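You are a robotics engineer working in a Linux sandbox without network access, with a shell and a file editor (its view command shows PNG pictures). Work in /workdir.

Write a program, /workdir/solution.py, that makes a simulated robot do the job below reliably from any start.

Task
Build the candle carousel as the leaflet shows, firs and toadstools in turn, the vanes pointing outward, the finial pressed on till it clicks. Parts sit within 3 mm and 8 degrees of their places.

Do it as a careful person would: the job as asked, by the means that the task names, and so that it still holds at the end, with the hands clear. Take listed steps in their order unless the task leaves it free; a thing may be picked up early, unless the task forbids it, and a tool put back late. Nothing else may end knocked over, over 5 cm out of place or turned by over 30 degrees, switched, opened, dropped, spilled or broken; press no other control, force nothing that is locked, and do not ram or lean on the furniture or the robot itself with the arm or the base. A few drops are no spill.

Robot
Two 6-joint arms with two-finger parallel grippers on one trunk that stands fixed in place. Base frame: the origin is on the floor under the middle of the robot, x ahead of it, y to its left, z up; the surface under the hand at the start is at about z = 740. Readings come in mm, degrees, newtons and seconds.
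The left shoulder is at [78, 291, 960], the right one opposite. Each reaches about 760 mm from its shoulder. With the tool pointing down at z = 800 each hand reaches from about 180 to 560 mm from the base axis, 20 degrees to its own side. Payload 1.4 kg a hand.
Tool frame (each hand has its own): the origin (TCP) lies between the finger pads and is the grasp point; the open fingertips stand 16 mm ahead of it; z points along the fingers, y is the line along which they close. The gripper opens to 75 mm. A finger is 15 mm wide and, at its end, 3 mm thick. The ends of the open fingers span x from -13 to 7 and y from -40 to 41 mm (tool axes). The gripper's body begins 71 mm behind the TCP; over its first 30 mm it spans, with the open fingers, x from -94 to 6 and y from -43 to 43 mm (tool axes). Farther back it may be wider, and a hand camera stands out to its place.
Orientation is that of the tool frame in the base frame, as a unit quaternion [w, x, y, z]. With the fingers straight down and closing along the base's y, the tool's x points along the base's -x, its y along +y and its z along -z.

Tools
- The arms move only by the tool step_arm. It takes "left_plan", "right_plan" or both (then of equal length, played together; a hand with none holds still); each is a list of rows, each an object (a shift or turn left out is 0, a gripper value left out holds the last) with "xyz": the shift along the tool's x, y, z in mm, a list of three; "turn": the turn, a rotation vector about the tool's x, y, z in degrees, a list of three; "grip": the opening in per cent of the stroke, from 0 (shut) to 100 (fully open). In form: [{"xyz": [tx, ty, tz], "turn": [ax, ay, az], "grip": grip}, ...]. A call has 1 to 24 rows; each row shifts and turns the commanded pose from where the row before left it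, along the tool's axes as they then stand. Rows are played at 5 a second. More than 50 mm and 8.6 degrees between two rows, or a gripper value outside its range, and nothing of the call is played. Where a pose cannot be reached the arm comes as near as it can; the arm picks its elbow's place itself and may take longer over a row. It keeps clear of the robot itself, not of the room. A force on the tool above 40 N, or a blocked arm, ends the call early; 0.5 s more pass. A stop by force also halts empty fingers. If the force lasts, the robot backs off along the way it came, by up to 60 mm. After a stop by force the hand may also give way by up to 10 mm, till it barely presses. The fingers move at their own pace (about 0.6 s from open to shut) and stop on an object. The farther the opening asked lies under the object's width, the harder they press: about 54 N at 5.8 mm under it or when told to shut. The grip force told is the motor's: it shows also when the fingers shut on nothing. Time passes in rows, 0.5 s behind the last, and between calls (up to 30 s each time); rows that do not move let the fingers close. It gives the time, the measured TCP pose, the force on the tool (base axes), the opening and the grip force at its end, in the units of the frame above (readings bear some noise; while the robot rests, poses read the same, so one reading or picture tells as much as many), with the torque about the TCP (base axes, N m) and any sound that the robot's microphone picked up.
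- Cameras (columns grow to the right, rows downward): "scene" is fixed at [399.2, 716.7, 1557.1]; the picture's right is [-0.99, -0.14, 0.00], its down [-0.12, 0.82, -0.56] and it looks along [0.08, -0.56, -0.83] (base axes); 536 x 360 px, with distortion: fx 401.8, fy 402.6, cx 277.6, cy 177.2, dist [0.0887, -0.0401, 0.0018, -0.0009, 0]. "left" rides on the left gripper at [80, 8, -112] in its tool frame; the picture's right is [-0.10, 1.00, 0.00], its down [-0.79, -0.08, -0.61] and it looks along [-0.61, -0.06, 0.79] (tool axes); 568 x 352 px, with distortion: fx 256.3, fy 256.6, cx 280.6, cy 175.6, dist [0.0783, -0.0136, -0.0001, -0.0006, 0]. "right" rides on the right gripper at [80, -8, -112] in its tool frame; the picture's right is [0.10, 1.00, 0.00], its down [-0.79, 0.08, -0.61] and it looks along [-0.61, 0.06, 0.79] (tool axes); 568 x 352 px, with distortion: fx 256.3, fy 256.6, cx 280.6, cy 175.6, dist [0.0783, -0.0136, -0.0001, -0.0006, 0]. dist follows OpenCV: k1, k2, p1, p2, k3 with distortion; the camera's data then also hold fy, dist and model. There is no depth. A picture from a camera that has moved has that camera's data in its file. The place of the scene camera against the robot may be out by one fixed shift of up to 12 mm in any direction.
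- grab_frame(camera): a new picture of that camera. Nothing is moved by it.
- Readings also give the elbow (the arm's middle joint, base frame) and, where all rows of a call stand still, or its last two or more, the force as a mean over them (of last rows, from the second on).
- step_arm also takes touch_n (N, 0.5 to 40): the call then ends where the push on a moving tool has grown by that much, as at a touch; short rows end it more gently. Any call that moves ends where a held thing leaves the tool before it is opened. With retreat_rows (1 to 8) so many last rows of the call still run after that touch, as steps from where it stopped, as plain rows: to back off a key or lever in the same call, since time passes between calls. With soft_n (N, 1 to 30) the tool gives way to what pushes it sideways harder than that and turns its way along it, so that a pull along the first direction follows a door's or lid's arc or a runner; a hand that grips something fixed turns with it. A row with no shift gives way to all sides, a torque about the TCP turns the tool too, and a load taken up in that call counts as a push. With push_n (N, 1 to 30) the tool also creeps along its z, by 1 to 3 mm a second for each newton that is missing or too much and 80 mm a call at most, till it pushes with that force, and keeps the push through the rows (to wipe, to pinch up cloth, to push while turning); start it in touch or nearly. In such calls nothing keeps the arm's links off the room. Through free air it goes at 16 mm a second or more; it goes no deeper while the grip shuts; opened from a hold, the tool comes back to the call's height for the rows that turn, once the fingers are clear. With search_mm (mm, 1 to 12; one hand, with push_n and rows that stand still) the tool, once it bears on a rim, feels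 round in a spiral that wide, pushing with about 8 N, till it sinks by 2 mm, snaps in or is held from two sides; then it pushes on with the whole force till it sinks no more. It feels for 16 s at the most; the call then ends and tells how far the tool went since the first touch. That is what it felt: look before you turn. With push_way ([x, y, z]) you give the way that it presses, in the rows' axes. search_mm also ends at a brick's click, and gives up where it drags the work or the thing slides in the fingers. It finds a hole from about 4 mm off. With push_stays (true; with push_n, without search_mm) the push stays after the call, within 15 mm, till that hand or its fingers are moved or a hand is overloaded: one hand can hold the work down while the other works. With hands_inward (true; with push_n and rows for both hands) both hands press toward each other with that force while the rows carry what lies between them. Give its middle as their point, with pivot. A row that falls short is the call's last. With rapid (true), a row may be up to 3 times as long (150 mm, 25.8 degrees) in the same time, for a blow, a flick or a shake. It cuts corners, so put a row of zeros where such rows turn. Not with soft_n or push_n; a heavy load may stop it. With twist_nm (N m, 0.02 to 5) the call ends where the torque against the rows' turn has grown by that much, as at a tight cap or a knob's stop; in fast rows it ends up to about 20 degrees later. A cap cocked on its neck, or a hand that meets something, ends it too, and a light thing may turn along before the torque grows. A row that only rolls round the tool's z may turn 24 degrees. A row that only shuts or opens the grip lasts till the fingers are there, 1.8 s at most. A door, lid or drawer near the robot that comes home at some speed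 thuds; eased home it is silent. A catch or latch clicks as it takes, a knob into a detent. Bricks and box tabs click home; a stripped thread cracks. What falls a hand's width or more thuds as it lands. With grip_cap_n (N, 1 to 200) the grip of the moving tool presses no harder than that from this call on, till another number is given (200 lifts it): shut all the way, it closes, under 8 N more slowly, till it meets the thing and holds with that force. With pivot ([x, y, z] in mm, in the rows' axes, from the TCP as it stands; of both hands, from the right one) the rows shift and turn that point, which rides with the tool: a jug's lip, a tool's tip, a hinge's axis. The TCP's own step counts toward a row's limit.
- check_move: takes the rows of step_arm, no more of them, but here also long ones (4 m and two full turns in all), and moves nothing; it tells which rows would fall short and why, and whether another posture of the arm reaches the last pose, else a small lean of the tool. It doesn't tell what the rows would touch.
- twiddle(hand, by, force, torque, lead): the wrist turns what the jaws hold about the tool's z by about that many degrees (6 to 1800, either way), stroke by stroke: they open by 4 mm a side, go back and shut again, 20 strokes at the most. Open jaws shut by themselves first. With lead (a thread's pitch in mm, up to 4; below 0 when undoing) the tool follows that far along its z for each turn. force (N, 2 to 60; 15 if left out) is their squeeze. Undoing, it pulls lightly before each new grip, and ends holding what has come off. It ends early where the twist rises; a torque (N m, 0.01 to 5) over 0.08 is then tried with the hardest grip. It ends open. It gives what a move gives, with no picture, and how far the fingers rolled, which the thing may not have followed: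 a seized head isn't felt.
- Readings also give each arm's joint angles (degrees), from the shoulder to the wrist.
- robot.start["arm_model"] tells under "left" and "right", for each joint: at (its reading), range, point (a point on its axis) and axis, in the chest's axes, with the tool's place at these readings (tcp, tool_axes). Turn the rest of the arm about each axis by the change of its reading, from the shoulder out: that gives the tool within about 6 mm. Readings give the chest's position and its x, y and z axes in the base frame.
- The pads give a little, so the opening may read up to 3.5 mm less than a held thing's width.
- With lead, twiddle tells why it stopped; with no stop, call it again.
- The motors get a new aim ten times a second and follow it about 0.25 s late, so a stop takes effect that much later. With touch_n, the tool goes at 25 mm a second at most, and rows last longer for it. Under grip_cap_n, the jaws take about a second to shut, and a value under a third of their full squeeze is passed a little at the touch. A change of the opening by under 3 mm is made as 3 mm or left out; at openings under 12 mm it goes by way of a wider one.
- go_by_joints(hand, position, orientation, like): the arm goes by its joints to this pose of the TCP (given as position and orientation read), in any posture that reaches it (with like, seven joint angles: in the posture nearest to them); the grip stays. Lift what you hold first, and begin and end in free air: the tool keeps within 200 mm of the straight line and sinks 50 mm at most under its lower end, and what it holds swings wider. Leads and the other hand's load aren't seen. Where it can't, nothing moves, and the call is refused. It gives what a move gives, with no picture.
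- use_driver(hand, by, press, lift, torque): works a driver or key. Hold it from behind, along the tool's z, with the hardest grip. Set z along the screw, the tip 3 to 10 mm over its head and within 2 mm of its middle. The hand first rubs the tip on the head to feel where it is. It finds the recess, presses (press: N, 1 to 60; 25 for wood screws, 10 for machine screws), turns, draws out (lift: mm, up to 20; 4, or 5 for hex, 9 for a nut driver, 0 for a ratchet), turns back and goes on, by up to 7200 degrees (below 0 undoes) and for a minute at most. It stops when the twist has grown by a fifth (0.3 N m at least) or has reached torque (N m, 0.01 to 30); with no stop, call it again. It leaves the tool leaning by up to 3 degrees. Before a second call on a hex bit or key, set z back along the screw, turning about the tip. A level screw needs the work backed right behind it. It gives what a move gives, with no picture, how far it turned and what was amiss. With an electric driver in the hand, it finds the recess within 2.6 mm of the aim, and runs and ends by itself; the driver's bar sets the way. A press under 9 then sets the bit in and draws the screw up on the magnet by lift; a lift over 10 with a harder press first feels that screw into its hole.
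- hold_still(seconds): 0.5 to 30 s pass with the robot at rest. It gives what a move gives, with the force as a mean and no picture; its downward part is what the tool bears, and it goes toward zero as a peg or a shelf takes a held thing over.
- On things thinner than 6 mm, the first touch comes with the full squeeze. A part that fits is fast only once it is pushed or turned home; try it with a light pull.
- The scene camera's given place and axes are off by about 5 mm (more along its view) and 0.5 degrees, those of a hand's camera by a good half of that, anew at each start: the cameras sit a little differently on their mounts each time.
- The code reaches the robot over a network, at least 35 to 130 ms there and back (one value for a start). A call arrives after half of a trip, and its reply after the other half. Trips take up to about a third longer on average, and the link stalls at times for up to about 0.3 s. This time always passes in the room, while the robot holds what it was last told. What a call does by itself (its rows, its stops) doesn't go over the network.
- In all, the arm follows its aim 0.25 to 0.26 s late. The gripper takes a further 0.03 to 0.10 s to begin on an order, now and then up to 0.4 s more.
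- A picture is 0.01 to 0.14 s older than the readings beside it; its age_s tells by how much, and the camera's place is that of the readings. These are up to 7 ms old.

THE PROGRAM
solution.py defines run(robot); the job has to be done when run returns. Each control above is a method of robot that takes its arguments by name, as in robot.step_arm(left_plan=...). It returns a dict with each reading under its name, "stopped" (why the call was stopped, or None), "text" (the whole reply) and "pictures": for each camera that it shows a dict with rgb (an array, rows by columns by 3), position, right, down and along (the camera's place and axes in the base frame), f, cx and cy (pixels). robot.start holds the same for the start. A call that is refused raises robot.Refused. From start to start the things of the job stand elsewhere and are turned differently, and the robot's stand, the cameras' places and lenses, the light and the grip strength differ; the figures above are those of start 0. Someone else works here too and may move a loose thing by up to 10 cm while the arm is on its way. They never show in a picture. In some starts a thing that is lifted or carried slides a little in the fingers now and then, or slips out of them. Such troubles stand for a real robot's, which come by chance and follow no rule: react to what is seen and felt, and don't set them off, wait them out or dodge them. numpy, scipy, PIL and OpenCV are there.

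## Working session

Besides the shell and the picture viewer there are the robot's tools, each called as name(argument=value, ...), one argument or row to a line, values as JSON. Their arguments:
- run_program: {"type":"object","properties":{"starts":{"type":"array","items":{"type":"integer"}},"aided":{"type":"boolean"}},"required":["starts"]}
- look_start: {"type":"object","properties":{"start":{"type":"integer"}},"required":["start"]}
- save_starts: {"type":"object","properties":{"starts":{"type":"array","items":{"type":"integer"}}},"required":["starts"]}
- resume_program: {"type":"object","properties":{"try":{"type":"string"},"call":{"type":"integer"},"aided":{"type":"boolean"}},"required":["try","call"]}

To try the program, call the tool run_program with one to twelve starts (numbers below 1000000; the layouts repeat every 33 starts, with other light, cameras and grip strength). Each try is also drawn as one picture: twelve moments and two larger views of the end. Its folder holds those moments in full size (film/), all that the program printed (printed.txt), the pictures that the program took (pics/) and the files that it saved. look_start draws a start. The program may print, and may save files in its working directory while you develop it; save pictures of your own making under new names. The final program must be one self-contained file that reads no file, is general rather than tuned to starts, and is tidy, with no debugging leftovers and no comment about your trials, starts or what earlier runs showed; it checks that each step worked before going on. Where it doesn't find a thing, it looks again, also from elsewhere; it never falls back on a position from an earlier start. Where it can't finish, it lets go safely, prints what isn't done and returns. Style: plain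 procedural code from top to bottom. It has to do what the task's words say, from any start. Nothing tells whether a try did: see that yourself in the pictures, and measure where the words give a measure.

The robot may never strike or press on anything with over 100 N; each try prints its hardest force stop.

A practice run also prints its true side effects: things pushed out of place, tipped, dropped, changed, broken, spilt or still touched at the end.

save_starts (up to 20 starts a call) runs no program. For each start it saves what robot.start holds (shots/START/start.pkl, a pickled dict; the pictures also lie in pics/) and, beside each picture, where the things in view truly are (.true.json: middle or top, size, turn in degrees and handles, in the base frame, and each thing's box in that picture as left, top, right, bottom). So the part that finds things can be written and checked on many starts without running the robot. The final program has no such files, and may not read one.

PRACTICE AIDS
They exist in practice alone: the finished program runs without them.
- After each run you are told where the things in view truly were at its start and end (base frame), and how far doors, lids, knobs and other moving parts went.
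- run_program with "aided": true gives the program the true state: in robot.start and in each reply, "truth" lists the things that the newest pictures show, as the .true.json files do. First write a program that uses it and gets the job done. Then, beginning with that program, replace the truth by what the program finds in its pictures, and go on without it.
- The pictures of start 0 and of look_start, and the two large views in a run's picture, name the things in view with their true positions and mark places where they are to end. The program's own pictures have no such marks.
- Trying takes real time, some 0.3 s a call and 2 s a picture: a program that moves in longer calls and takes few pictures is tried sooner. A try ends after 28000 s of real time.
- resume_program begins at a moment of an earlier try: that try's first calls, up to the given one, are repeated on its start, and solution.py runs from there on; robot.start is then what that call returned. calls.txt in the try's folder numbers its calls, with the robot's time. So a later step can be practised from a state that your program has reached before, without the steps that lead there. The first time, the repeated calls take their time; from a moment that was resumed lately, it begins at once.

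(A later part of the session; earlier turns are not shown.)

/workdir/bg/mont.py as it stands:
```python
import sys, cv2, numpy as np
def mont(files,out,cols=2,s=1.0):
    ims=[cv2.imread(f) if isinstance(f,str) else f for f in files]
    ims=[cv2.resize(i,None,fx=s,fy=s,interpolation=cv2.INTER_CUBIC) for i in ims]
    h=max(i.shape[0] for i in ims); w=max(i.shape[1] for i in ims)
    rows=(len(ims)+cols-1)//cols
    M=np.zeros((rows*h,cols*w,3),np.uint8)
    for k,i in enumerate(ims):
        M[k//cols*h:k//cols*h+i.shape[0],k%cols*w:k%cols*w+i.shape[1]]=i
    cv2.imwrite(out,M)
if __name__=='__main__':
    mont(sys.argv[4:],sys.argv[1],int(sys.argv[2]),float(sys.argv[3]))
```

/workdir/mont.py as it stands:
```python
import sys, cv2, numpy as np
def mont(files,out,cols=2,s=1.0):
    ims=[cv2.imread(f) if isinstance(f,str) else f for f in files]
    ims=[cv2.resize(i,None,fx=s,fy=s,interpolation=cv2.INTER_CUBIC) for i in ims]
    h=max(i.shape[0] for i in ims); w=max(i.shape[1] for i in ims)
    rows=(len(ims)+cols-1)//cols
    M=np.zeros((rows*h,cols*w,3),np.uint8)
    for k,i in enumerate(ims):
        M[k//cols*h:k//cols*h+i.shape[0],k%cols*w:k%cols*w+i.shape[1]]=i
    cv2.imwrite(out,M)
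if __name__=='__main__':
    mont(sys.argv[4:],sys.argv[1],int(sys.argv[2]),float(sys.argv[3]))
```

```bash
cd /workdir; cat src/g_find.py; cat bg/tp0.txt bg/tp1.txt 2>/dev/null| head -50; ls bg; cat tp.py
```

```text
# ---------------------------------------------------------------- finding the parts
# Each kind has a mark: a patch of colour with its area in mm2, the point on the part that it stands for, and how far
# that point may be from the patch's middle. The rests are the part's own directions that are up as it stands or lies.

def mark(material, areas, point, slack, *rests):
    return Bag(material=material, areas=areas, point=np.array(point, float), slack=slack, rests=unit([UP, *rests]))


MARKS = dict(turntable=mark(BRIGHT, (1200, 8500), (0, 0, 33.8), 14, UP, (5, 0, 9), (5, 0, 9), (9, 0, -4)),
             beam=mark(RED, (500, 5000), (0, 0, 4.5), 24, UP, UP, (0, 5, 8), Y),
             hub=mark(RED, (150, 1500), (0, 0, 18), 22, UP, (5, 0, 9), (5, 0, 9), (6, 0, -8)),
             candle=mark(RED, (100, 1200), (0, 0, 32), 5, X),
             toadstool=mark(RED, (100, 750), (0, 0, 32.5), 3, (4, 0, 1), (1, 0, -1)),
             fir=mark(GREEN, (100, 1000), (0, 0, 31), 3, (5, 0, -1), (3, 0, 1)),
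             finial=mark(GOLD, (120, 600), (0, 0, BALL), 3),
             vane=mark(RED, (8, 190), apply(BLADE, (56, 0, 0)), 2, (8, -95, 31), (8, -95, 31), (15, -99, 0),
                       (-7, -45, 89), (-25, -60, 76), (-10, 41, -91), (8, 94, -33), (15, 99, 0)),
             pillar=mark(WOOD, (300, 2600), (0, 0, 60), 12, X))
HOMES = dict(candle=CANDLE_RACK, pillar=PILLAR_RACK)
SURE, LIKELY = 0.58, 0.44
FLIPPED_VANE, FLIPPED_BEAM = BLADE @ spin(180, X) @ inv(BLADE), at(0, 0, 9) @ spin(180, X)


def on_table(points):
    """Whether points are where a part may be."""
    return ((points > (-290, -560, TABLE_Z - 6)) & (points < (220, 560, 130))).all(-1)


def blobs(job, view, key):
    """The rays to the patches in a view that may be a mark, and the patches' solid angles."""
    mask = (view.likeness[key.material] > 110) & ~mask_of(view, view.blockers[:3] + job.parts, 5)
    count, labels, stats, middles = cv2.connectedComponentsWithStats(np.uint8(mask))
    vivid = np.bincount(labels[view.likeness[key.material] > 200], minlength=count) > 1
    ways = rays(view, np.nan_to_num(middles))
    sizes = stats[:, 4] * (ways @ world(view.camera)[:3, 2]) ** 3 / view.focal.prod()
    reach = (eye(view)[2] - 25) / np.maximum(-ways[:, 2], 0.01)
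    keep = (on_table(eye(view) + reach[:, None] * ways) & vivid & (reach < 700)
            & (sizes * reach ** 2 > 0.7 * key.areas[0]) & (sizes * reach ** 2 < 2 * key.areas[1]))
    return ways[keep], sizes[keep]


def anchors(job, views, key):
    """Places where rays to a mark's colour meet, those that the most views agree on first."""
    found = [blobs(job, view, key) for view in views]
    ways, sizes = (np.concatenate(column) for column in zip(*found))
    owner = np.repeat(np.arange(len(views)), [len(size) for _, size in found])
    eyes = np.array([eye(view) for view in views])[owner]
    i, j = np.nonzero((owner[:, None] < owner) & (ways @ ways.T < np.cos(np.radians(7))))
    across = np.cross(ways[i], ways[j])
    reach = (np.cross(eyes[j] - eyes[i], ways[j]) * across).sum(1) / (across ** 2).sum(1)
    points = eyes[i] + reach[:, None] * ways[i]
    points = points[on_table(points) & (abs(((eyes[j] - eyes[i]) * unit(across)).sum(1)) < 1.5 * key.slack + 1)]
    reach = points @ ways.T - (eyes * ways).sum(1)
    misses = norm(points[:, None] - eyes - reach[..., None] * ways)
    fitting = (reach > 30) & (sizes * reach ** 2 > key.areas[0]) & (sizes * reach ** 2 < key.areas[1])
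    votes = fitting * np.maximum(0, 1 - (misses / (2 * key.slack + 1.5)) ** 2)
    places = []
    while len(points) and len(places) < 40 and votes.sum(1).max() > 1.2:
        best = votes.sum(1).argmax()
        flats = votes[best, :, None, None] * (np.eye(3) - ways[:, :, None] * ways[:, None])
        place = np.linalg.solve(flats.sum(0), np.einsum('nij,nj->i', flats, eyes))
        witnesses = len(views_of(job, views, place, len(views)))
        if witnesses > 1 and on_table(place) and job.leaflet.query(place)[0] > 12:
            places.append((votes[best].sum() / (witnesses + 3), place))
        votes *= np.where(votes[best] > 0, 0.6, 1) * (norm(points - points[best]) > 1.2 * key.slack + 8)[:, None]
    return [place for _, place in sorted(places, key=lambda entry: -entry[0])]


def ridge_maps(view):
    """For eight directions, how near each pixel is to a picture edge that faces that way, from 0 to 255."""
    if view.ridges is None:
        grey = view.image.mean(2, keepdims=True)
        mixed = np.concatenate([grey, np.sqrt(3) * (view.image - grey)], 2) / np.float32(1)
        dx, dy = (cv2.Sobel(mixed.astype(np.float32), -1, k, 1 - k, scale=1 / 8) for k in (1, 0))
        xx, xy, yy = (dx * dx).sum(2), (dx * dy).sum(2), (dy * dy).sum(2)
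        contrast = (xx + yy) / (0.06 * grey[..., 0] + 3) ** 2
        facing = np.arctan2(2 * xy, xx - yy)
        maps = [contrast / (1 + contrast) * ramp(np.cos(facing - k * np.pi / 4), 0.3, 0.85) for k in range(8)]
        view.ridges = np.array([cv2.GaussianBlur(cv2.dilate(np.uint8(255 * m), None), (0, 0), 1) for m in maps])
    return view.ridges


def explained(job, view):
    """The pixels of a view that show a gripper or an edge of a known thing."""
    mask = np.zeros(view.rgb.shape[:2], np.uint8)
    for body in scene(job):
        u, v = contour(view, body, [body], 1).uv.round().astype(int).T
        mask[v, u] = 1
    return (cv2.dilate(mask, np.ones((5, 5), np.uint8)) > 0) | mask_of(view, view.blockers)


def rate(views, body, poses, count):
    """A quick score for many poses of a shape, from about so many of its edge samples in each view."""
    total, weight = np.zeros(len(poses)), np.full(len(poses), 1e-6)
    for view in views:
        ridges, to_camera = ridge_maps(view), inv(world(view.camera)) @ poses
        edges = body.edges[RANDOM.permutation(len(body.edges))]
        eyes = inv(to_camera)[:, :3, 3]

        def showing(rows, origins):
            left, right = (origins @ n.T > (n * rows[:, :3]).sum(1) for n in (rows[:, 6:9], rows[:, 9:12]))
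            return left, right, (left != right) | (left & (rows[:, 14] > 0))

        edges = edges[:int(count / showing(edges, eyes[:8])[2].mean())]
        left, right, shows = showing(edges, eyes)
        pose, row = np.nonzero(shows)
        R = to_camera[pose, :3, :3]
        points = np.einsum('nij,nj->ni', R, edges[row, :3]) + to_camera[pose, :3, 3]
        uv = project(view, points)
        tangent = np.einsum('nij,nj->ni', R, edges[row, 3:6])
        tangent = tangent[:, :2] - tangent[:, 2:] * points[:, :2] / points[:, 2:]
        normal = unit(tangent)[:, ::-1] * (-1, 1)
        (u, v), (ul, vl), (ur, vr) = (np.clip(uv + k * normal + 0.5, 0, view.size - 1).astype(int).T for k in (0, -2, 2))
        colour = np.minimum(view.likeness[np.where(left[pose, row], edges[row, 12], ANY).astype(int), vl, ul],
                            view.likeness[np.where(right[pose, row], edges[row, 13], ANY).astype(int), vr, ur]) / 255
        ridge = ridges[np.round(np.arctan2(normal[:, 1], normal[:, 0]) * 8 / np.pi).astype(int) % 8, v, u] / 255
        length, seen = norm(tangent) * edges[row, 15], in_picture(view, uv) & ~view.covered[v, u]
        total += np.bincount(pose, length * np.where(seen, (0.2 + 0.8 * colour) * (0.3 + 0.7 * ridge), 0.3), len(poses))
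        weight += np.bincount(pose, length, len(poses))
    return total / weight


def ground_gap(body, poses):
    """How high above the mat or the table a shape's lowest point is."""
    points = apply(poses, body.corners[::1 + len(body.corners) // 60])
    return (points[..., 2] - floor_height(points)).min(-1)


def likely_poses(views, kind, place, slack):
    """The best few poses of a kind with its mark near a place or, with more slack than the mark's, its middle."""
    key, body = MARKS[kind], SHAPES[kind]
    count = 20000 if slack > key.slack and kind == 'vane' else 6000 if kind == 'vane' or slack > 10 else 1200
    ups = key.rests[RANDOM.integers(len(key.rests), size=count)]
    wobble = RANDOM.normal(size=(count, 3)) * RANDOM.choice([1, 1, 8, 8, 25], (count, 1)) * (kind != 'finial')
    poses = (frame(place + RANDOM.normal(size=(count, 3)) * slack * (0.6 if slack > 10 else 0.4))
             @ spin(RANDOM.uniform(0, 360, count)) @ turn(wobble) @ tilt(ups, UP)
             @ frame(-(body.middle if slack > key.slack else key.point)))
    if slack > 10:
        poses[:, 2, 3] -= ground_gap(body, poses)
    return narrowed(views, kind, poses, slack, grounded=True)


def narrowed(views, kind, poses, slack, grounded):
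    """The best few distinct ones of many poses of a kind, by a search that narrows round by round."""
    key, body = MARKS[kind], SHAPES[kind]
    for keep, samples, size in ((150, 20, 1), (60, 40, 0.6), (30, 70, 0.35), (30, 120, 0)):
        gaps = ground_gap(body, poses)
        poses, gaps = poses[gaps > -6], gaps[gaps > -6]
        if not len(poses):
            return []
        scores = rate(views, body, poses, samples) - 0.04 * grounded * ramp(abs(gaps), 2, 8)
        poses = poses[np.argsort(-scores)[:keep]]
        if size:
            steps = RANDOM.normal(size=(9, len(poses), 6)) * size * np.repeat([1 + slack / 8, 6 * (kind != 'finial')], 3)
            poses = np.r_[poses, nudged(poses, steps, key.point).reshape(-1, 4, 4)]
    distinct = []
    for pose in poses:
        if all(difference(kind, pose, known) > 7 for known in distinct):
            distinct.append(pose)
    return distinct[:3]


def difference(kind, a, b):
    """How far apart two poses of a part are, in mm, leaving out turns that don't change its form."""
    points = dict(vane=[(0, 0, 0), (70, 0, 20)], beam=[(-80, 0, 4.5), (80, 0, 4.5)], finial=[(0, 0, BALL)])
    points = np.array(points.get(kind, [(0, 0, 0), 2 * SHAPES[kind].middle * UP]), float)
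    return min(norm(apply(a, points) - apply(b, points[::way])).max() for way in ((1, -1) if kind == 'beam' else (1,)))


def views_of(job, views, place, most, own=None):
    """The nearest views that have a place in sight."""
    def sees(view):
        seen = apply(inv(world(view.camera)), place + ring(10, 4, 6))
        bodies = [*view.blockers, *[body for body in scene(job) if body is not own]]
        return (seen[:, 2].min() > 30 and in_picture(view, project(view, seen)).all()
                and in_sight(eye(view), place + ring(10, 4, 6), bodies).sum() > 1)

    return sorted(filter(sees, views), key=lambda view: norm(eye(view) - place))[:most]


def new_part(kind, T):
    return node(T, shape=SHAPES[kind], kind=kind, steady=False, seat=None, hole_seen=False)


def refine(job, part, views, doubt, widths):
    """Fits a part to views. Returns how well it matches them, leaving out the worst view of every three."""
    bodies = [body for body in scene(job) if body is not part] + [part]
    lines = fit([(view, part) for view in views], [loose(part, doubt, MARKS[part.kind].point)], bodies, widths)[0]
    return agreement(sorted(lines, key=lambda line: line.match.mean())[len(lines) // 3:])[0]


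def levelled(kind, pose):
    """The nearest upright pose of a part, with its mark in the same place."""
    way = unit(np.cross(pose[:3, 2], UP))
    return nudged(pose, np.r_[0, 0, 0, way * angle(pose[:3, 2], UP)], MARKS[kind].point)


def is_possible(job, part):
    """Whether a part is on the table, and inside other things by no more than its peg."""
    points = apply(part.T, part.shape.skin[::1 + len(part.shape.skin) // 200])
    inside = (points[:, 2] < floor_height(points) - 2) | (job.leaflet.query(points)[0] < 12)
    for body in scene(job):
        local, planes = apply(inv(world(body)), points), body.shape.planes
        inside |= (planes[..., :3] @ local.T + planes[..., 3:]).max(1).min(0) < 0.5
    return inside.mean() < (0.3 if part.kind in HOMES else 0.15) and on_table(apply(part.T, part.shape.middle))


def best_at(job, views, kind, place, slack):
    """The part of a kind that best explains the views of a place, or None."""
    views, best = views_of(job, views, place, 6), None
    poses = likely_poses(views[:5], kind, place, slack) if len(views) > 1 else []
    for pose in poses + [pose @ FLIPPED_VANE for pose in poses[:2] if kind == 'vane']:
        part = new_part(kind, pose)
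        part.match = refine(job, part, views, spread(4, 0.01 if kind == 'finial' else 8), (4, 2.5, 1.5))
        if (best is None or part.match > best.match) and is_possible(job, part):
            best = part
    if best is None:
        return None
    if kind == 'beam' and best.T[2, 2] < 0:
        best.T = best.T @ FLIPPED_BEAM
    if angle(best.T[:3, 2], UP) < 22:
        upright = new_part(kind, levelled(kind, best.T))
        upright.match = refine(job, upright, views, spread(3, (0.1, 0.1, 3)), (2.5, 1.5))
        lies_flat = kind == 'beam' and upright.match > SURE and abs(ground_gap(upright.shape, upright.T)) < 1.5
        best = upright if lies_flat or upright.match > best.match - 0.025 else best
    return best


def ground_map(job, views, points, value):
    """The mean of a value that the views' pixels have at points, where no known thing is in the way."""
    total, weight = np.zeros(points.shape[:2]), np.full(points.shape[:2], 0.5)
    for view in views:
        seen = apply(inv(world(view.camera)), points)
        uv = project(view, seen)
        free = np.float32(~mask_of(view, view.blockers + scene(job), 5) & ~view.covered)
        trust = sample(free, uv) * in_picture(view, uv) * (seen[..., 2] > 30) / (1 + (norm(seen) / 500) ** 8)
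        total, weight = total + trust * sample(np.float32(value(view)), uv), weight + trust
    return total / weight


def ground_points(xs, ys, height):
    points = np.dstack([*np.meshgrid(xs, ys), np.zeros((len(ys), len(xs)))])
    return points + (floor_height(points) + height)[..., None] * UP


def leftovers(job, views):
    """The places where the views show edges that no known thing explains, the plainest first."""
    points = ground_points(np.arange(-260, 220, 4), np.arange(-520, 521, 4), 8)
    score = ground_map(job, views, points, lambda view: ramp(1.0 * ridge_maps(view).max(0), 50, 150))
    clear = job.leaflet.query(points)[0] > 20
    score, places = cv2.GaussianBlur(score * clear * on_table(points), (0, 0), 2.5), []
    while len(places) < 16 and score.max() > 0.1:
        places.append(points.reshape(-1, 3)[score.argmax()])
        score[norm(points - places[-1]) < 45] = 0
    return places


def find_leaflet(job, views):
    """Finds the foot of the leaflet, where the bare table ends, and puts its leaning face on that."""
    points = ground_points(np.arange(135, 360, 3), np.arange(-390, 391, 10), 0)
    pale = ground_map(job, views, points, lambda view: view.likeness[PALE] / 255) > 0.4
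    feet = points[np.arange(len(points)), pale.argmax(1)][pale.any(1)]
    if len(feet) > 10:
        pairs = feet[RANDOM.integers(len(feet), size=(200, 2))]
        ways = unit(pairs[:, 1] - pairs[:, 0] + 1e-3 * Y)
        on_line = norm(np.cross(feet - pairs[:, :1], ways[:, None])) < 5
        feet, back = feet[on_line[on_line.sum(1).argmax()]], np.cross(ways[on_line.sum(1).argmax()], UP)
        ends = feet.mean(0) + np.outer((-1, 1), unit(feet[-1] - feet[0])) * max(210, 420 - norm(feet[-1] - feet[0]) / 2)
        job.leaflet = leaflet_on(ends, back * np.sign(back[0]))
        job.feet = feet  #DEV


def is_taken(job, place):
    return any(gap_to(body.shape, apply(inv(world(body)), place[None])) < 1 for body in scene(job))


def missing(job, kind):
    return COUNTS[kind] - sum(part.kind == kind for part in job.parts)


def accept(job, part):
    """Adds a part that was found, unless all of its kind are known or its place is taken."""
    taken = [p for p in job.parts if p.kind == part.kind and difference(p.kind, world(p), part.T) < 16]
    if missing(job, part.kind) and not taken and is_possible(job, part):
        job.parts.append(part)


def search_places(job, views, kind, places, slack):
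    """Adds the parts of a kind that the views plainly show near the places. Returns those that they may show."""
    doubtful = []
    for place in places:
        if missing(job, kind) and (slack > 10 or not is_taken(job, place)):
            part = best_at(job, views, kind, place, slack)
            FOUND(kind, place, part)  #DEV
            if part is not None and part.match > SURE:
                accept(job, part)
            elif part is not None and part.match > LIKELY:
                doubtful.append(part)
    return doubtful


def find_parts(job, views):
    """Finds the parts that aren't known yet: on seats, in racks, by their marks, and last by any edges left over.

    Returns the finds that it is less sure of, the best first.
    """
    find_seated(job, views)
    for kind, homes in HOMES.items():
        for home in homes[:len(homes) * bool(missing(job, kind))]:
            part = new_part(kind, home)
            near = views_of(job, views, apply(home, MARKS[kind].point), 6)
            part.match = refine(job, part, near, spread(1.5, 1), (3, 1.5))
            if part.match > LIKELY and not is_taken(job, apply(part.T, MARKS[kind].point)):
                job.parts.append(part)
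    doubtful = []
    for by_mark in (True, False):
        for kind in ('candle', 'toadstool', 'fir', 'finial', 'vane', 'turntable', 'hub', 'beam', 'pillar'):
            if missing(job, kind):
                for view in views:
                    view.covered = explained(job, view)
                places = anchors(job, views, MARKS[kind])[:14] if by_mark else leftovers(job, views)
                doubtful += search_places(job, views, kind, places, MARKS[kind].slack if by_mark else 30)
    return sorted(doubtful, key=lambda part: -part.match)


def search(job):
    """Looks for the parts that aren't known: round the place where one was lost, or else all over the table."""
    if job.last_seen is not None:
        place, job.last_seen = job.last_seen * (1, 1, 0), None
        hand = job.hands[int(place[1] < job.stand.T[1, 3])]
        rest(job, other(job, hand))
        views = [look_at(job, hand, place, swing, (300, 340, 380)) for swing in (-70, -25, 25, 70)]
        views = [view for view in views if view is not None and view.found]
        if len(views) > 1:
            find_parts(job, views)
        return
    views = []
    for hand in job.hands:
        if other(job, hand).sightings:
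            rest(job, other(job, hand))
        views += [] if hand.sightings else find_kit(job, hand)
        views += survey(job, hand, 25 * bool(job.surveys))
    for view in views:
        view.covered = explained(job, view)
    if not job.surveys:
        find_leaflet(job, views)
    job.surveys += 1
    for part in find_parts(job, views):
        accept(job, part)
    DEBUG('survey', len(views), [k for k in COUNTS if missing(job, k)], [(p.kind, round(p.match, 2)) for p in job.parts if p.match < .58])  #DEV
dev.py
ds
lib.py
mont.py
td.py
td0.txt
td1.txt
tp.py
from dev import *
def offline(s):
    job,V=pickle.load(open(f'/workdir/ds/{s}.pkl','rb')); job=Bag(**vars(job)); job.hands=[Bag(**vars(h)) for h in job.hands]; job.kit=node(np.eye(4),shape=KIT)
    job.parts=[new_part(k,T) for k,T,m in pickle.load(open(f'ds/p{s}.pkl','rb'))]
    job.leaflet=leaflet_on(block(230,(-380,380),TABLE_Z),X)
    for h in job.hands: h.shunned=[]; h.q=h.aim=REST*(h.side,1,1,1,1,1); h.meetings=meeting_tools(job,h); h.fix=np.eye(4)
    return job
if __name__=='__main__':
 print({k:len(g.T) for k,g in GRASPS.items()})
 only=[a for a in sys.argv[1:] if not a.isdigit()]
 for s in [int(a) for a in sys.argv[1:] if a.isdigit()]:
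    job=offline(s); out=f'{s} {-job.stand.T[:2,3].round()}:'; t=time.time()
    for kind in SEATS:
        if not only or kind in only: out+=' '+kind[:3]
        turns=0
        while lying(job,kind):
            loose_=lying(job,kind); S=free_seats(job,kind); ang=[(340-np.degrees(np.arctan2(*world(x)[1::-1,3])))%360-180 for x in S]; k=int(np.argmin(np.abs(ang)))
            pl=Bag(part=loose_[0],swaps=1)
            if not only or kind in only:
                pl=plan_pick(job,loose_,S)
                if pl is None or pl.cost>TOO_DEAR:
                    if kind in('fir','toadstool','vane') and turns<4 and abs(ang[k])>15: S[0].parent.T=S[0].parent.T@spin(np.clip(ang[k],-60,60)); out+=' T'; turns+=1; continue
                    if pl is None: out+=f' FAIL({[(apply(p.T,p.shape.middle).round().tolist(),round(angle(p.T[:3,2],UP))) for p in loose_]})'; pl=Bag(part=loose_[0],cost=0,swaps=1,hand=job.hands[0],width=0)
                out+=f' {pl.hand.name[0]}{"x"*pl.swaps}{pl.cost:.0f}'; turns=0
            if not pl.swaps:
                pl.hand.held=pl.part; pl.part.T=inv(pl.T); pl.hand.width=pl.width; k=S.index(plan_seating(job,pl.hand,S).seat); pl.hand.held=None
            g=S[k]; pl.part.T,pl.part.parent,pl.part.seat=g.T@(spin(RANDOM.uniform(0,360)) if kind in WHEELS else np.eye(4)),g.parent,g
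    print(out,f'{time.time()-t:.0f}s',flush=True)
```

```bash
cd /workdir; ps aux | grep "t[pd].py" | head; cat bg/td0.txt bg/td1.txt | cut -c1-260; cat dev.py; cat td.py; cat build.sh ll.sh pp.sh solution.py
```

```text
0: 27s tries 36 missing [] low  leaf [[219.0, -180.0], [288.0, 150.0]] false [(0.39, 'fir')]
2: 11s tries 18 missing [] [beam [-123.  411.    0.] d[9.  0.2 0.5] tilt 25/33] low  leaf [[273.0, -310.0], [234.0, 100.0]] false [(0.3, 'toadstool')]
4: 13s tries 16 missing [] low  leaf [[240.0, -220.0], [255.0, 120.0]] false [(0.27, 'vane')]
6: 25s tries 32 missing [] low  leaf [[201.0, -50.0], [282.0, 350.0]] false [(0.39, 'fir')]
8: 36s tries 38 missing [] [vane [ 108. -143.    2.] d[-5.  -6.9  1.9] tilt 65/44] low  leaf [[201.0, -190.0], [180.0, 220.0]] false [(0.41, 'vane')]
10: 16s tries 18 missing [] low  leaf [[264.0, -260.0], [264.0, 140.0]] false [(0.29, 'vane')]
12: 13s tries 17 missing [] low  leaf [[285.0, -90.0], [174.0, 300.0]] false [(0.27, 'toadstool')]
14: 26s tries 30 missing [] low  leaf [[231.0, -240.0], [156.0, 160.0]] false [(0.44, 'hub')]
16: 12s tries 14 missing [] low  leaf [[228.0, -270.0], [207.0, 140.0]] false []
18: 31s tries 31 missing [] low vane0.55 leaf [[234.0, -190.0], [237.0, 130.0]] false [(0.35, 'vane')]
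20: 32s tries 31 missing [] low vane0.54 leaf [[201.0, -150.0], [285.0, 250.0]] false [(0.4, 'vane')]
22: 31s tries 41 missing [] low  leaf [[222.0, -90.0], [276.0, 320.0]] false [(0.38, 'fir')]
1: 11s tries 14 missing [] low  leaf [[252.0, -350.0], [156.0, 230.0]] false []
3: 13s tries 17 missing [] low  leaf [[258.0, -280.0], [237.0, 130.0]] false [(0.28, 'vane')]
5: 22s tries 31 missing [] low  leaf [[267.0, -150.0], [195.0, 250.0]] false [(0.38, 'fir')]
7: 13s tries 16 missing [] low  leaf [[222.0, -250.0], [255.0, 160.0]] false [(0.25, 'vane')]
9: 33s tries 34 missing [] low  leaf [[195.0, -90.0], [249.0, 320.0]] false [(0.4, 'vane')]
11: 12s tries 14 missing [] low  leaf [[294.0, -220.0], [243.0, 130.0]] false []
13: 47s tries 55 missing [] low vane0.56 fir0.54 leaf [[201.0, -250.0], [303.0, 140.0]] false [(0.38, 'fir')]
15: 36s tries 39 missing ['vane'] [vane [-230.  -43.    6.] d[ 233.2 -157.4    8.5] tilt 0/109] low  leaf [[279.0, -250.0], [216.0, 130.0]] false [(0.54, 'vane')]
17: 12s tries 14 missing [] low  leaf [[162.0, -130.0], [192.0, 280.0]] false []
19: 38s tries 47 missing [] [turntable [ 98. 207.  75.] d[-77.8 -74.9  -9.2] tilt 29/0] low fir0.56 leaf [[285.0, -160.0], [234.0, 230.0]] false [(0.37, 'vane')]
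"""Development helpers: recording, replaying, drawing."""
import pickle,glob,os,time,sys,json
import lib
from lib import *
from mont import mont
np.set_printoptions(precision=2,suppress=True,linewidth=170)
class Rec:
    """Wraps a robot (or replays a record first) and logs all calls."""
    def __init__(s,robot=None,replay=None,upto=None,out='rec.pkl'):
        s.robot=robot; s.log=[]; s.old=[]; s.t=0
        if replay:
            R=load(replay); s.start=R[0]; s.old=R[1:][:upto]
        else: s.start=robot.start
        s.f=open(out,'wb') if robot else None
        if s.f: pickle.dump(s.start,s.f)
        s.Refused=robot.Refused if robot else type('Refused',(Exception,),{})
    def __getattr__(s,name):
        def call(**kw):
            n=len(s.log)
            if n<len(s.old):
                nm,k,r=s.old[n]
                if nm!=name: raise EOFError(f'replay diverged at {n}: {nm} vs {name}')
            elif s.robot is None: raise EOFError('end of record')
            else:
                t=time.time()
                try: r=getattr(s.robot,name)(**kw)
                except s.Refused as e: r=('refused',str(e))
                s.t+=time.time()-t
            s.log.append((name,kw,r))
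            if s.f: pickle.dump(s.log[-1],s.f); s.f.flush()
            if isinstance(r,tuple): raise s.Refused(r[1])
            return r
        return call
def rundir(x):
    if isinstance(x,str) and os.path.isdir(x): return x
    D=sorted(glob.glob('/workdir/runs/*_start*'),key=lambda s:int(os.path.basename(s).split('_')[0]))
    return D[x] if x<0 else [d for d in D if int(os.path.basename(d).split('_')[0])==x][0]
def load(x=-1):
    R=[]
    with open(rundir(x)+'/rec.pkl','rb') as f:
        while True:
            try: R.append(pickle.load(f))
            except (EOFError,pickle.UnpicklingError): return R
def draw(v,bodies,scene=None,s=2,col=(0,255,255),img=None,flip=True):
    im=cv2.resize(cv2.cvtColor(v.rgb,cv2.COLOR_RGB2BGR),None,fx=s,fy=s,interpolation=cv2.INTER_CUBIC) if img is None else img
    for b in bodies:
        c=contour(v,b,bodies if scene is None else scene,3/s)
        for p in np.round((c.uv+.5)*s-.5).astype(int): im[p[1],p[0]]=col
    return im[::-1,::-1].copy() if flip else im
def crop(v,p,r=40,size=300,bodies=(),scene=None,gain=1):
    s=size/(2*r); c=pixels(v,np.array(p,float))
    M=np.array([[-s,0,size/2+s*c[0]],[0,-s,size/2+s*c[1]]])
    im=cv2.warpAffine(cv2.cvtColor(v.rgb,cv2.COLOR_RGB2BGR),M,(size,size),flags=cv2.INTER_CUBIC); im=np.uint8(np.clip(im*float(gain),0,255))
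    for b in bodies:
        for q in np.round(np.c_[contour(v,b,bodies if scene is None else scene,1).uv,np.ones(len(contour(v,b,bodies if scene is None else scene,1).uv))]@M.T).astype(int):
            if (q>=0).all() and (q<size).all(): im[q[1],q[0]]=(0,255,255)
    return im
def show(ims,cols=3,s=1,out='/workdir/v/a.png'): mont(ims,out,cols,s)
def replay_survey(x):
    R=Rec(replay=rundir(x)); job=new_job(R); V=[]
    for name,kw,r in R.old:
        if name=='step_arm': record(job,r)
        elif name=='grab_frame':
            job.robot=Bag(grab_frame=lambda camera:r); v=look(job,job.hands[kw['camera']=='right']); v.truth=r.get('truth'); V.append(v)
    return job,V
KINDS={'spindle turntable':'turntable','fir figure':'fir','toadstool figure':'toadstool','turned pillar':'pillar','top beam':'beam','small candle':'candle','fan hub':'hub','fan vane':'vane','glitter finial':'finial'}
def kit_true(truth):
    c=sorted([t['centre'] for t in truth if t['name']=='small candle'],key=lambda c:c[1]); c=np.array(c); d=c[-1]-c[0]
    return frame((*c.mean(0)[:2],749))@spin(np.degrees(np.arctan2(-d[0],d[1])))@at(163.3,0)
def truth_parts(truth,K=None):
    K=kit_true(truth) if K is None else K; P=[]
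    for t in truth:
        k=KINDS[t['name']]; sh=SHAPES[k]
        P.append(node(inv(K)@frame(t['centre'])@spin(t['yaw'])@frame(-sh.middle),shape=sh,kind=k,steady=False,tilt=t['tilt'],views=[]))
    return P
def layout_truth(s):
    T={}
    for c in ['scene','left','right']:
        for t in json.load(open(f'/workdir/shots/{s%33}/pics/000_{c}.true.json'))['things']: T[(t['name'],tuple(t['centre']))]=t
    return list(T.values())
def fake_job(s):
    st=pickle.load(open(f'/workdir/shots/{s}/start.pkl','rb')); job=new_job(Bag(start=st)); tr=layout_truth(s); K=kit_true(tr)
    job.parts=truth_parts(tr); job.stand.T=inv(K); job.leaflet=leaflet_on(block(200, (-380, 380), TABLE_Z), X)
    for h in job.hands: h.origin=inv(K)@h.foot; h.q=h.aim=REST*(h.side,1,1,1,1,1)
    return job
def describe(g): 
    z=g.T[:3,2]; return f'at{apply(g.T,(0,0,0))} w{g.width} tilt{angle(z,-UP):.0f}'
def motions(x):
    """(hand, aims of the rows, reading before, reading after) of each step_arm call"""
    R=load(x); job=new_job(Bag(start=R[0])); aim={h.name:links(h.q)[-1] for h in job.hands}; out=[]
    for name,kw,r in R[1:]:
        if name!='step_arm' or isinstance(r,tuple): continue
        for h in job.hands:
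            if h.name+'_plan' in kw:
                P=[aim[h.name]]
                for row in kw[h.name+'_plan']: P.append(P[-1]@frame(row.get('xyz',(0,0,0)))@turn(row.get('turn',(0,0,0))))
                aim[h.name]=P[-1]; q=h.q; record(job,r); out.append((h.name,solve_joints(np.array(P)),q,h.q))
    return out
def cache_survey(d):
    s=int(d.split('start')[-1]); job,V=replay_survey(d); job.robot=None
    for v in V: v.image=None; v.likeness=None
    pickle.dump((job,V),open(f'/workdir/ds/{s%33}.pkl','wb'))
def survey_of(s):
    job,V=pickle.load(open(f'/workdir/ds/{s%33}.pkl','rb')); job.kit.shape=KIT; job.leaflet=leaflet_on(block(170, (-380, 380), TABLE_Z), X)
    for v in V: v.image=cv2.GaussianBlur(v.rgb.astype(np.float32),(0,0),0.6); v.likeness=colour_maps(v)
    job.views=[v for v in V if v.found]; return job
from dev import *
verbose='-v' in sys.argv
for s in [int(a) for a in sys.argv[1:] if a!='-v']:
    job=survey_of(s); t=time.time(); L=[]
    lib.FOUND=lambda k,a,p:L.append((k,a,p))
    for v in job.views: v.covered=explained(job,v)
    find_leaflet(job,job.views); [accept(job,p) for p in find_parts(job,job.views)]; out=f'{s}: {time.time()-t:.0f}s tries {len(L)} missing '+str([k for k in COUNTS if missing(job,k)])
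    for q in truth_parts(layout_truth(s)):
        c=apply(q.T,q.shape.middle); m=[p for p in job.parts if p.kind==q.kind]
        if not m: continue
        p=min(m,key=lambda p:norm(apply(p.T,p.shape.middle)-c)); d=apply(p.T,p.shape.middle)-c; tl=angle(p.T[:3,2],UP)
        if q.kind=='beam': tl=min(tl,180-tl)
        if norm(d)>2.5 or abs(tl-q.tilt)>4: out+=f' [{q.kind} {c.round()} d{d.round(1)} tilt {tl:.0f}/{q.tilt}]'
    out+=' low '+' '.join(f'{p.kind}{p.match:.2f}' for p in job.parts if p.match<.56)
    F=[(round(float(p.match),2),k) for k,a,p in L if p is not None and not any(x.kind==k and difference(k,x.T,p.T)<12 for x in job.parts)]
    print(out,'leaf',job.feet[[0,-1],:2].round().tolist() if hasattr(job,'feet') else None,'false',sorted(F)[-1:],flush=True)
    if verbose:
        for k,a,p in L: print('   ',k,a.round(),p and (round(float(p.match),2),len(p.views),apply(p.T,p.shape.middle).round(),round(angle(p.T[:3,2],UP))))
    pickle.dump([(p.kind,p.T,p.match) for p in job.parts],open(f'ds/p{s}.pkl','wb'))
#!/bin/bash
cat /workdir/src/[a-z]_*.py > /workdir/lib.py
#!/bin/bash
# ./ll.sh START [from_call [to_call]] : the newest log of a start without the quiet lines
d=$(ls -d /workdir/runs/*_start$1 | tail -1); grep -v '^\.' $d/log.txt | awk -v a=${2:-0} -v b=${3:-99999} '{n=$1+0} ($1 !~ /^[0-9]+$/) || (n>=a && n<=b)' | cut -c1-${W:-200}
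#!/bin/bash
# ./pp.sh START pattern... : montage of debug pictures
d=$(ls -d /workdir/runs/*_start$1 | tail -1); shift; f=""; for p in "$@"; do f="$f $(ls $d/dbg*$p*.png)"; done; echo $f | sed "s#$d/##g"; python3 /workdir/mont.py /workdir/v/a.png 1 ${SC:-0.8} $f
import sys; sys.path.insert(0,'/workdir')
import harness
def run(robot):
    harness.main(robot)
```

View /workdir/start0/pics/000_scene.png

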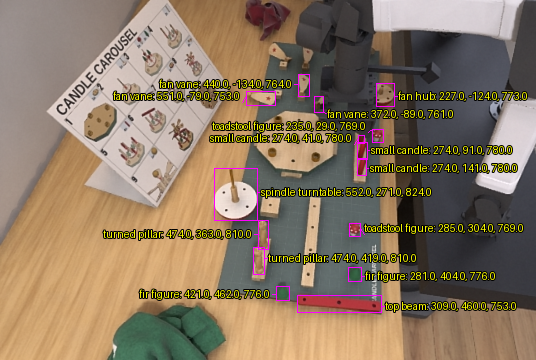

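```bash
cd /workdir; ./ll.sh 93 975 1200 | cut -c1-190 | head -90; ls runs/022_start93/dbg1*.png | xargs -n1 basename | tr '\n' ' '
```

```text
 976 hold vane [(0.68), (0.51)] 229 1.0 [0.1 -0.1 -0.2 0. -0.4 0.1]
 976 pushed [0.6 0.2 0.2 0.2 -2.7 0.3] [0.2 0.3 2.5] False
 981 left vane 0.58 261 [-0.1 0.2 0.7 2.2 -2.3 0.1] [([0.99, 0.36, 137.82, 0.44, 0.25, 159.16])]
 981 -- 1090s cpu232 470MB 19 seated
 981 fetch ['finial'] ('finial', 'right', 8, 0, 'at[3.9 -2.25 18.49] w22 tilt30', ([-103., -398., 10.]), 0)
 986 before finial 0.63 47 True [-0.8 0.7 0.7 -0.1 0. 0. ]
 992 reached finial 0.8 [-0.8 0. 1.5]
 995 hold finial [(0.62)] 44 22.8 [0.3 -0.2 -2.9 0.1 0.4 -0. ]
 995 -- 1103s cpu234 470MB 19 seated
 996 hold finial [(0.72)] 45 22.8 [0.8 -0.1 -1.2 0.1 0.4 0. ]
 997 hole 1.47 124.0 53.0
 1002 hold finial [(0.64), (0.59)] 99 22.8 [-0.1 0.2 -0. -1. 1.5 0.8]
 1002 hole 0.0 53.0 48.0
 1003 hole 1.44 119.0 54.0
 1009 hold finial [(0.67), (0.65)] 105 22.8 [0.2 0.2 -0.3 0.8 -3.6 -0.3]
 1009 hole 0.0 72.0 48.0
 1010 hole 1.04 130.0 58.0
 1016 hold finial [(0.75), (0.69)] 109 22.8 [0.2 -0. -0.7 -0.1 4.1 -0.1]
 1016 hole 2.67 7.0 30.0
 1016 deliver finial right 1.0 None
 1022 hold finial [(0.67), (0.02)] 50 22.8 [0.2 0. -0.2 -0. -0. -0. ]
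 1022 spin hub 0.0 [0.44 0.44 0.44 0.44] 0.44
 1022 hold finial [(0.73), (0.0)] 52 22.8 [0.3 -0.1 -0.5 -0. 0.1 -0.1]
 1026 hold finial [(0.01), (0.71)] 53 22.8 [0.1 0. -0.1 0. 0. -0. ]
 1029 hold finial [(0.01), (0.75)] 54 22.8 [0.1 -0. -0.1 0. 0. -0. ]
 1032 line_up [0.9 1. -0.6] [0.4 -1.7 1.6] [0.3 0.4 1.5]
 1035 hold finial [(0.05), (0.69)] 47 22.8 [0.1 -0. -0.1 0. 0. 0. ]
 1035 entry [1.9 4.3 -4.4] [0. 0.8 1.6]
 1038 hold finial [(0.03), (0.7)] 40 22.8 [0. -0. -0.1 0. 0. 0. ]
 1038 pushed [4.5 6.3 -2.2 2.1 -2.7 0.8] [-0.6 -0.9 1.7] False
 1041 hold finial [(0.04), (0.67)] 39 22.8 [0.1 -0. -0.2 0. 0. 0. ]
 1041 pushed [4.5 6.8 -3.3 3.5 -4.6 -0.6] [-1.6 -1.7 1.1] False
 1044 hold finial [(0.04), (0.67)] 38 22.8 [-0. -0. 0. 0. -0. 0.]
 1044 pushed [4.6 7.1 -4.1 5.2 -6.3 -1.3] [0.1 -0.7 2.1] False
 1047 pushed [4.9 7.5 -4.8 6.6 -7.4 -2.2] [0.3 -0.4 2.7] False
 1050 hold finial [(0.03), (0.67)] 37 22.8 [0.1 0. -0.1 0. 0. 0. ]
 1050 pushed [5. 7.6 -5.2 7.4 -8.5 -2.5] [-0.2 -0.2 3.8] False
 1053 hold finial [(0.07), (0.65)] 37 22.8 [0. 0. -0.1 0. 0. 0. ]
 1053 pushed [5.2 7.7 -5.6 8.7 -9.7 -2.5] [0.5 0.9 6.2] False
 1056 pushed [5.6 7.8 -6.3 9.1 -10.8 -2.4] [-2. -2.3 7.3] False
 1057 SETBACK row 1 steps farther than a row can; nothing moved
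 1057 -- 1191s cpu243 470MB 19 seated
 1058 hold finial [(0.68)] 32 22.8 [-0. -0. 0.1 0. -0.1 0. ]
 1058 deliver finial right 1.5 None
 1063 hold finial [(0.75), (0.08)] 52 22.8 [-0.1 0. 0.1 -0.1 -0.1 0.1]
 1063 spin hub 0.0 [0.33 0.34 0.34 0.37] 0.37
 1063 hold finial [(0.75), (0.12)] 52 22.8 [-0.1 -0. 0.1 -0.1 -0. 0. ]
 1067 hold finial [(0.08), (0.65)] 50 22.8 [0.2 -0. 0. -0. -0. -0. ]
 1070 line_up [3.3 -2.3 3.5] [0.6 -0.4 -0.1]
 1073 entry [0.8 -0.2 1.8] [0.6 1.9 3.1]
 1076 hold finial [(0.11), (0.57)] 49 22.8 [-0.1 0. 0.2 -0. -0.1 -0. ]
 1076 entry [-1. -1.8 -6.4] [-2.4 -2.3 -2.2]
 1079 pushed [3.3 6.4 -2. 2.5 -3.3 -0.6] [-0.5 -0.3 0.9] False
 1082 pushed [3.9 7. -3.1 4. -4.4 -1.9] [1.4 0.9 3. ] False
 1085 pushed [4.4 7.5 -3.9 4.9 -5.7 -2.7] [-2. -2. 1.1] False
 1088 hold finial [(0.19), (0.62)] 36 22.8 [-0.1 0. 0.1 0. -0. 0. ]
 1088 pushed [4.6 7.6 -4.4 6.5 -6.8 -2.3] [-0.8 -0.4 3.9] False
 1091 hold finial [(0.14), (0.63)] 37 22.8 [-0.1 0. 0.2 -0. -0. 0. ]
 1091 pushed [5.2 8. -5.2 7.3 -7.8 -1.4] [-1.6 -1.4 5. ] False
 1094 pushed [5.7 8.2 -5.9 7.7 -7.8 -0.9] [-2.1 -2.2 4.2] False
 1097 pushed [6.3 8.2 -6.8 8.5 -8.7 -0. ] [-2.9 -2.7 6.2] False
 1098 SETBACK row 1 steps farther than a row can; nothing moved
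 1098 -- 1258s cpu249 470MB 19 seated
 1099 hold finial [(0.65)] 34 22.8 [0.1 -0.1 -0.1 0. -0. -0. ]
 1099 deliver finial right 1.8 None
 1104 hold finial [(0.71), (0.0)] 43 22.8 [0.4 0. -0.7 -0. 0.3 -0.1]
 1104 spin hub 1.5 [0.41 0.43 0.44 0.44] 0.43
 1104 hold finial [(0.72), (0.0)] 43 22.8 [0.2 -0. -0.2 0.1 0.1 -0. ]
 1111 line_up [3.4 -2.9 -0.1] [0.6 0.2 1.4]
 1114 entry [3. 3.4 -5.1] [3.4 2.3 1. ]
 1117 hold finial [(0.0), (0.56)] 37 22.8 [-0.1 0. -0.1 -0. 0. -0. ]
 1117 pushed [4.6 4.2 -0.3 0.6 -2. -0.1] [-0.8 0.1 0.5] False
 1120 pushed [4.9 4.1 -1.2 2. -3.1 -0.1] [-1.8 -1.7 0.8] False
 1123 hold finial [(0.0), (0.59)] 35 22.8 [0.1 0. -0. -0. -0. 0. ]
 1123 pushed [5.4 4.1 -2.1 3.7 -4.6 -0.2] [-1.1 -0.7 2.5] False
 1126 hold finial [(0.0), (0.59)] 34 22.8 [0. -0. -0. -0. -0. 0.]
 1126 pushed [6. 4.2 -3.1 5.1 -5.6 0. ] [-1.3 -1.2 2.6] False
 1129 hold finial [(0.0), (0.59)] 34 22.8 [0. -0. 0. -0. -0. -0.]
 1129 pushed [6.3 4.3 -3.9 6. -6.1 -0.1] [-1.3 -0.6 4.1] False
 1132 hold finial [(0.0), (0.6)] 33 22.8 [0.1 0.1 0. -0. -0. 0. ]
 1132 pushed [6.7 4.4 -4.9 7.1 -6.7 -0. ] [-2.1 -2.4 3.8] False
 1135 pushed [7.3 4.4 -5.7 8.3 -7.4 -0. ] [-0.6 -1.3 6.6] False
 1136 SETBACK the finial does not go home
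 1136 -- 1321s cpu255 470MB 19 seated
 1137 hold finial [(0.7)] 46 22.8 [-0.2 0.1 0.3 0. -0.2 0.1]
 1137 deliver finial right 2.2 None
 1142 hold finial [(0.77), (0.0)] 42 22.8 [-0.3 0. 0.2 0. -0.1 0. ]
 1142 spin hub 0.0 [0.5 0.53 0.53 0.53] 0.49
 1142 hold finial [(0.77), (0.0)] 43 22.8 [-0.2 -0. 0.3 0.1 -0.1 -0. ]
 1149 line_up [1.9 -0.4 0. ] [0.3 -0.4 1.6]
dbg1002_hole.png dbg1009_hole.png dbg1016_hole.png dbg1022_over.png dbg1063_over.png dbg1104_over.png dbg1142_over.png dbg1183_over.png dbg1238_over.png dbg1305_over.png dbg1359_over.png dbg1400_over.png dbg1441_over.png 
```

```bash
cd /workdir; SC=1 ./pp.sh 93 1002_hole 1016_hole 1022_over
```

```text
dbg1002_hole.png dbg1016_hole.png dbg1022_over.png
```

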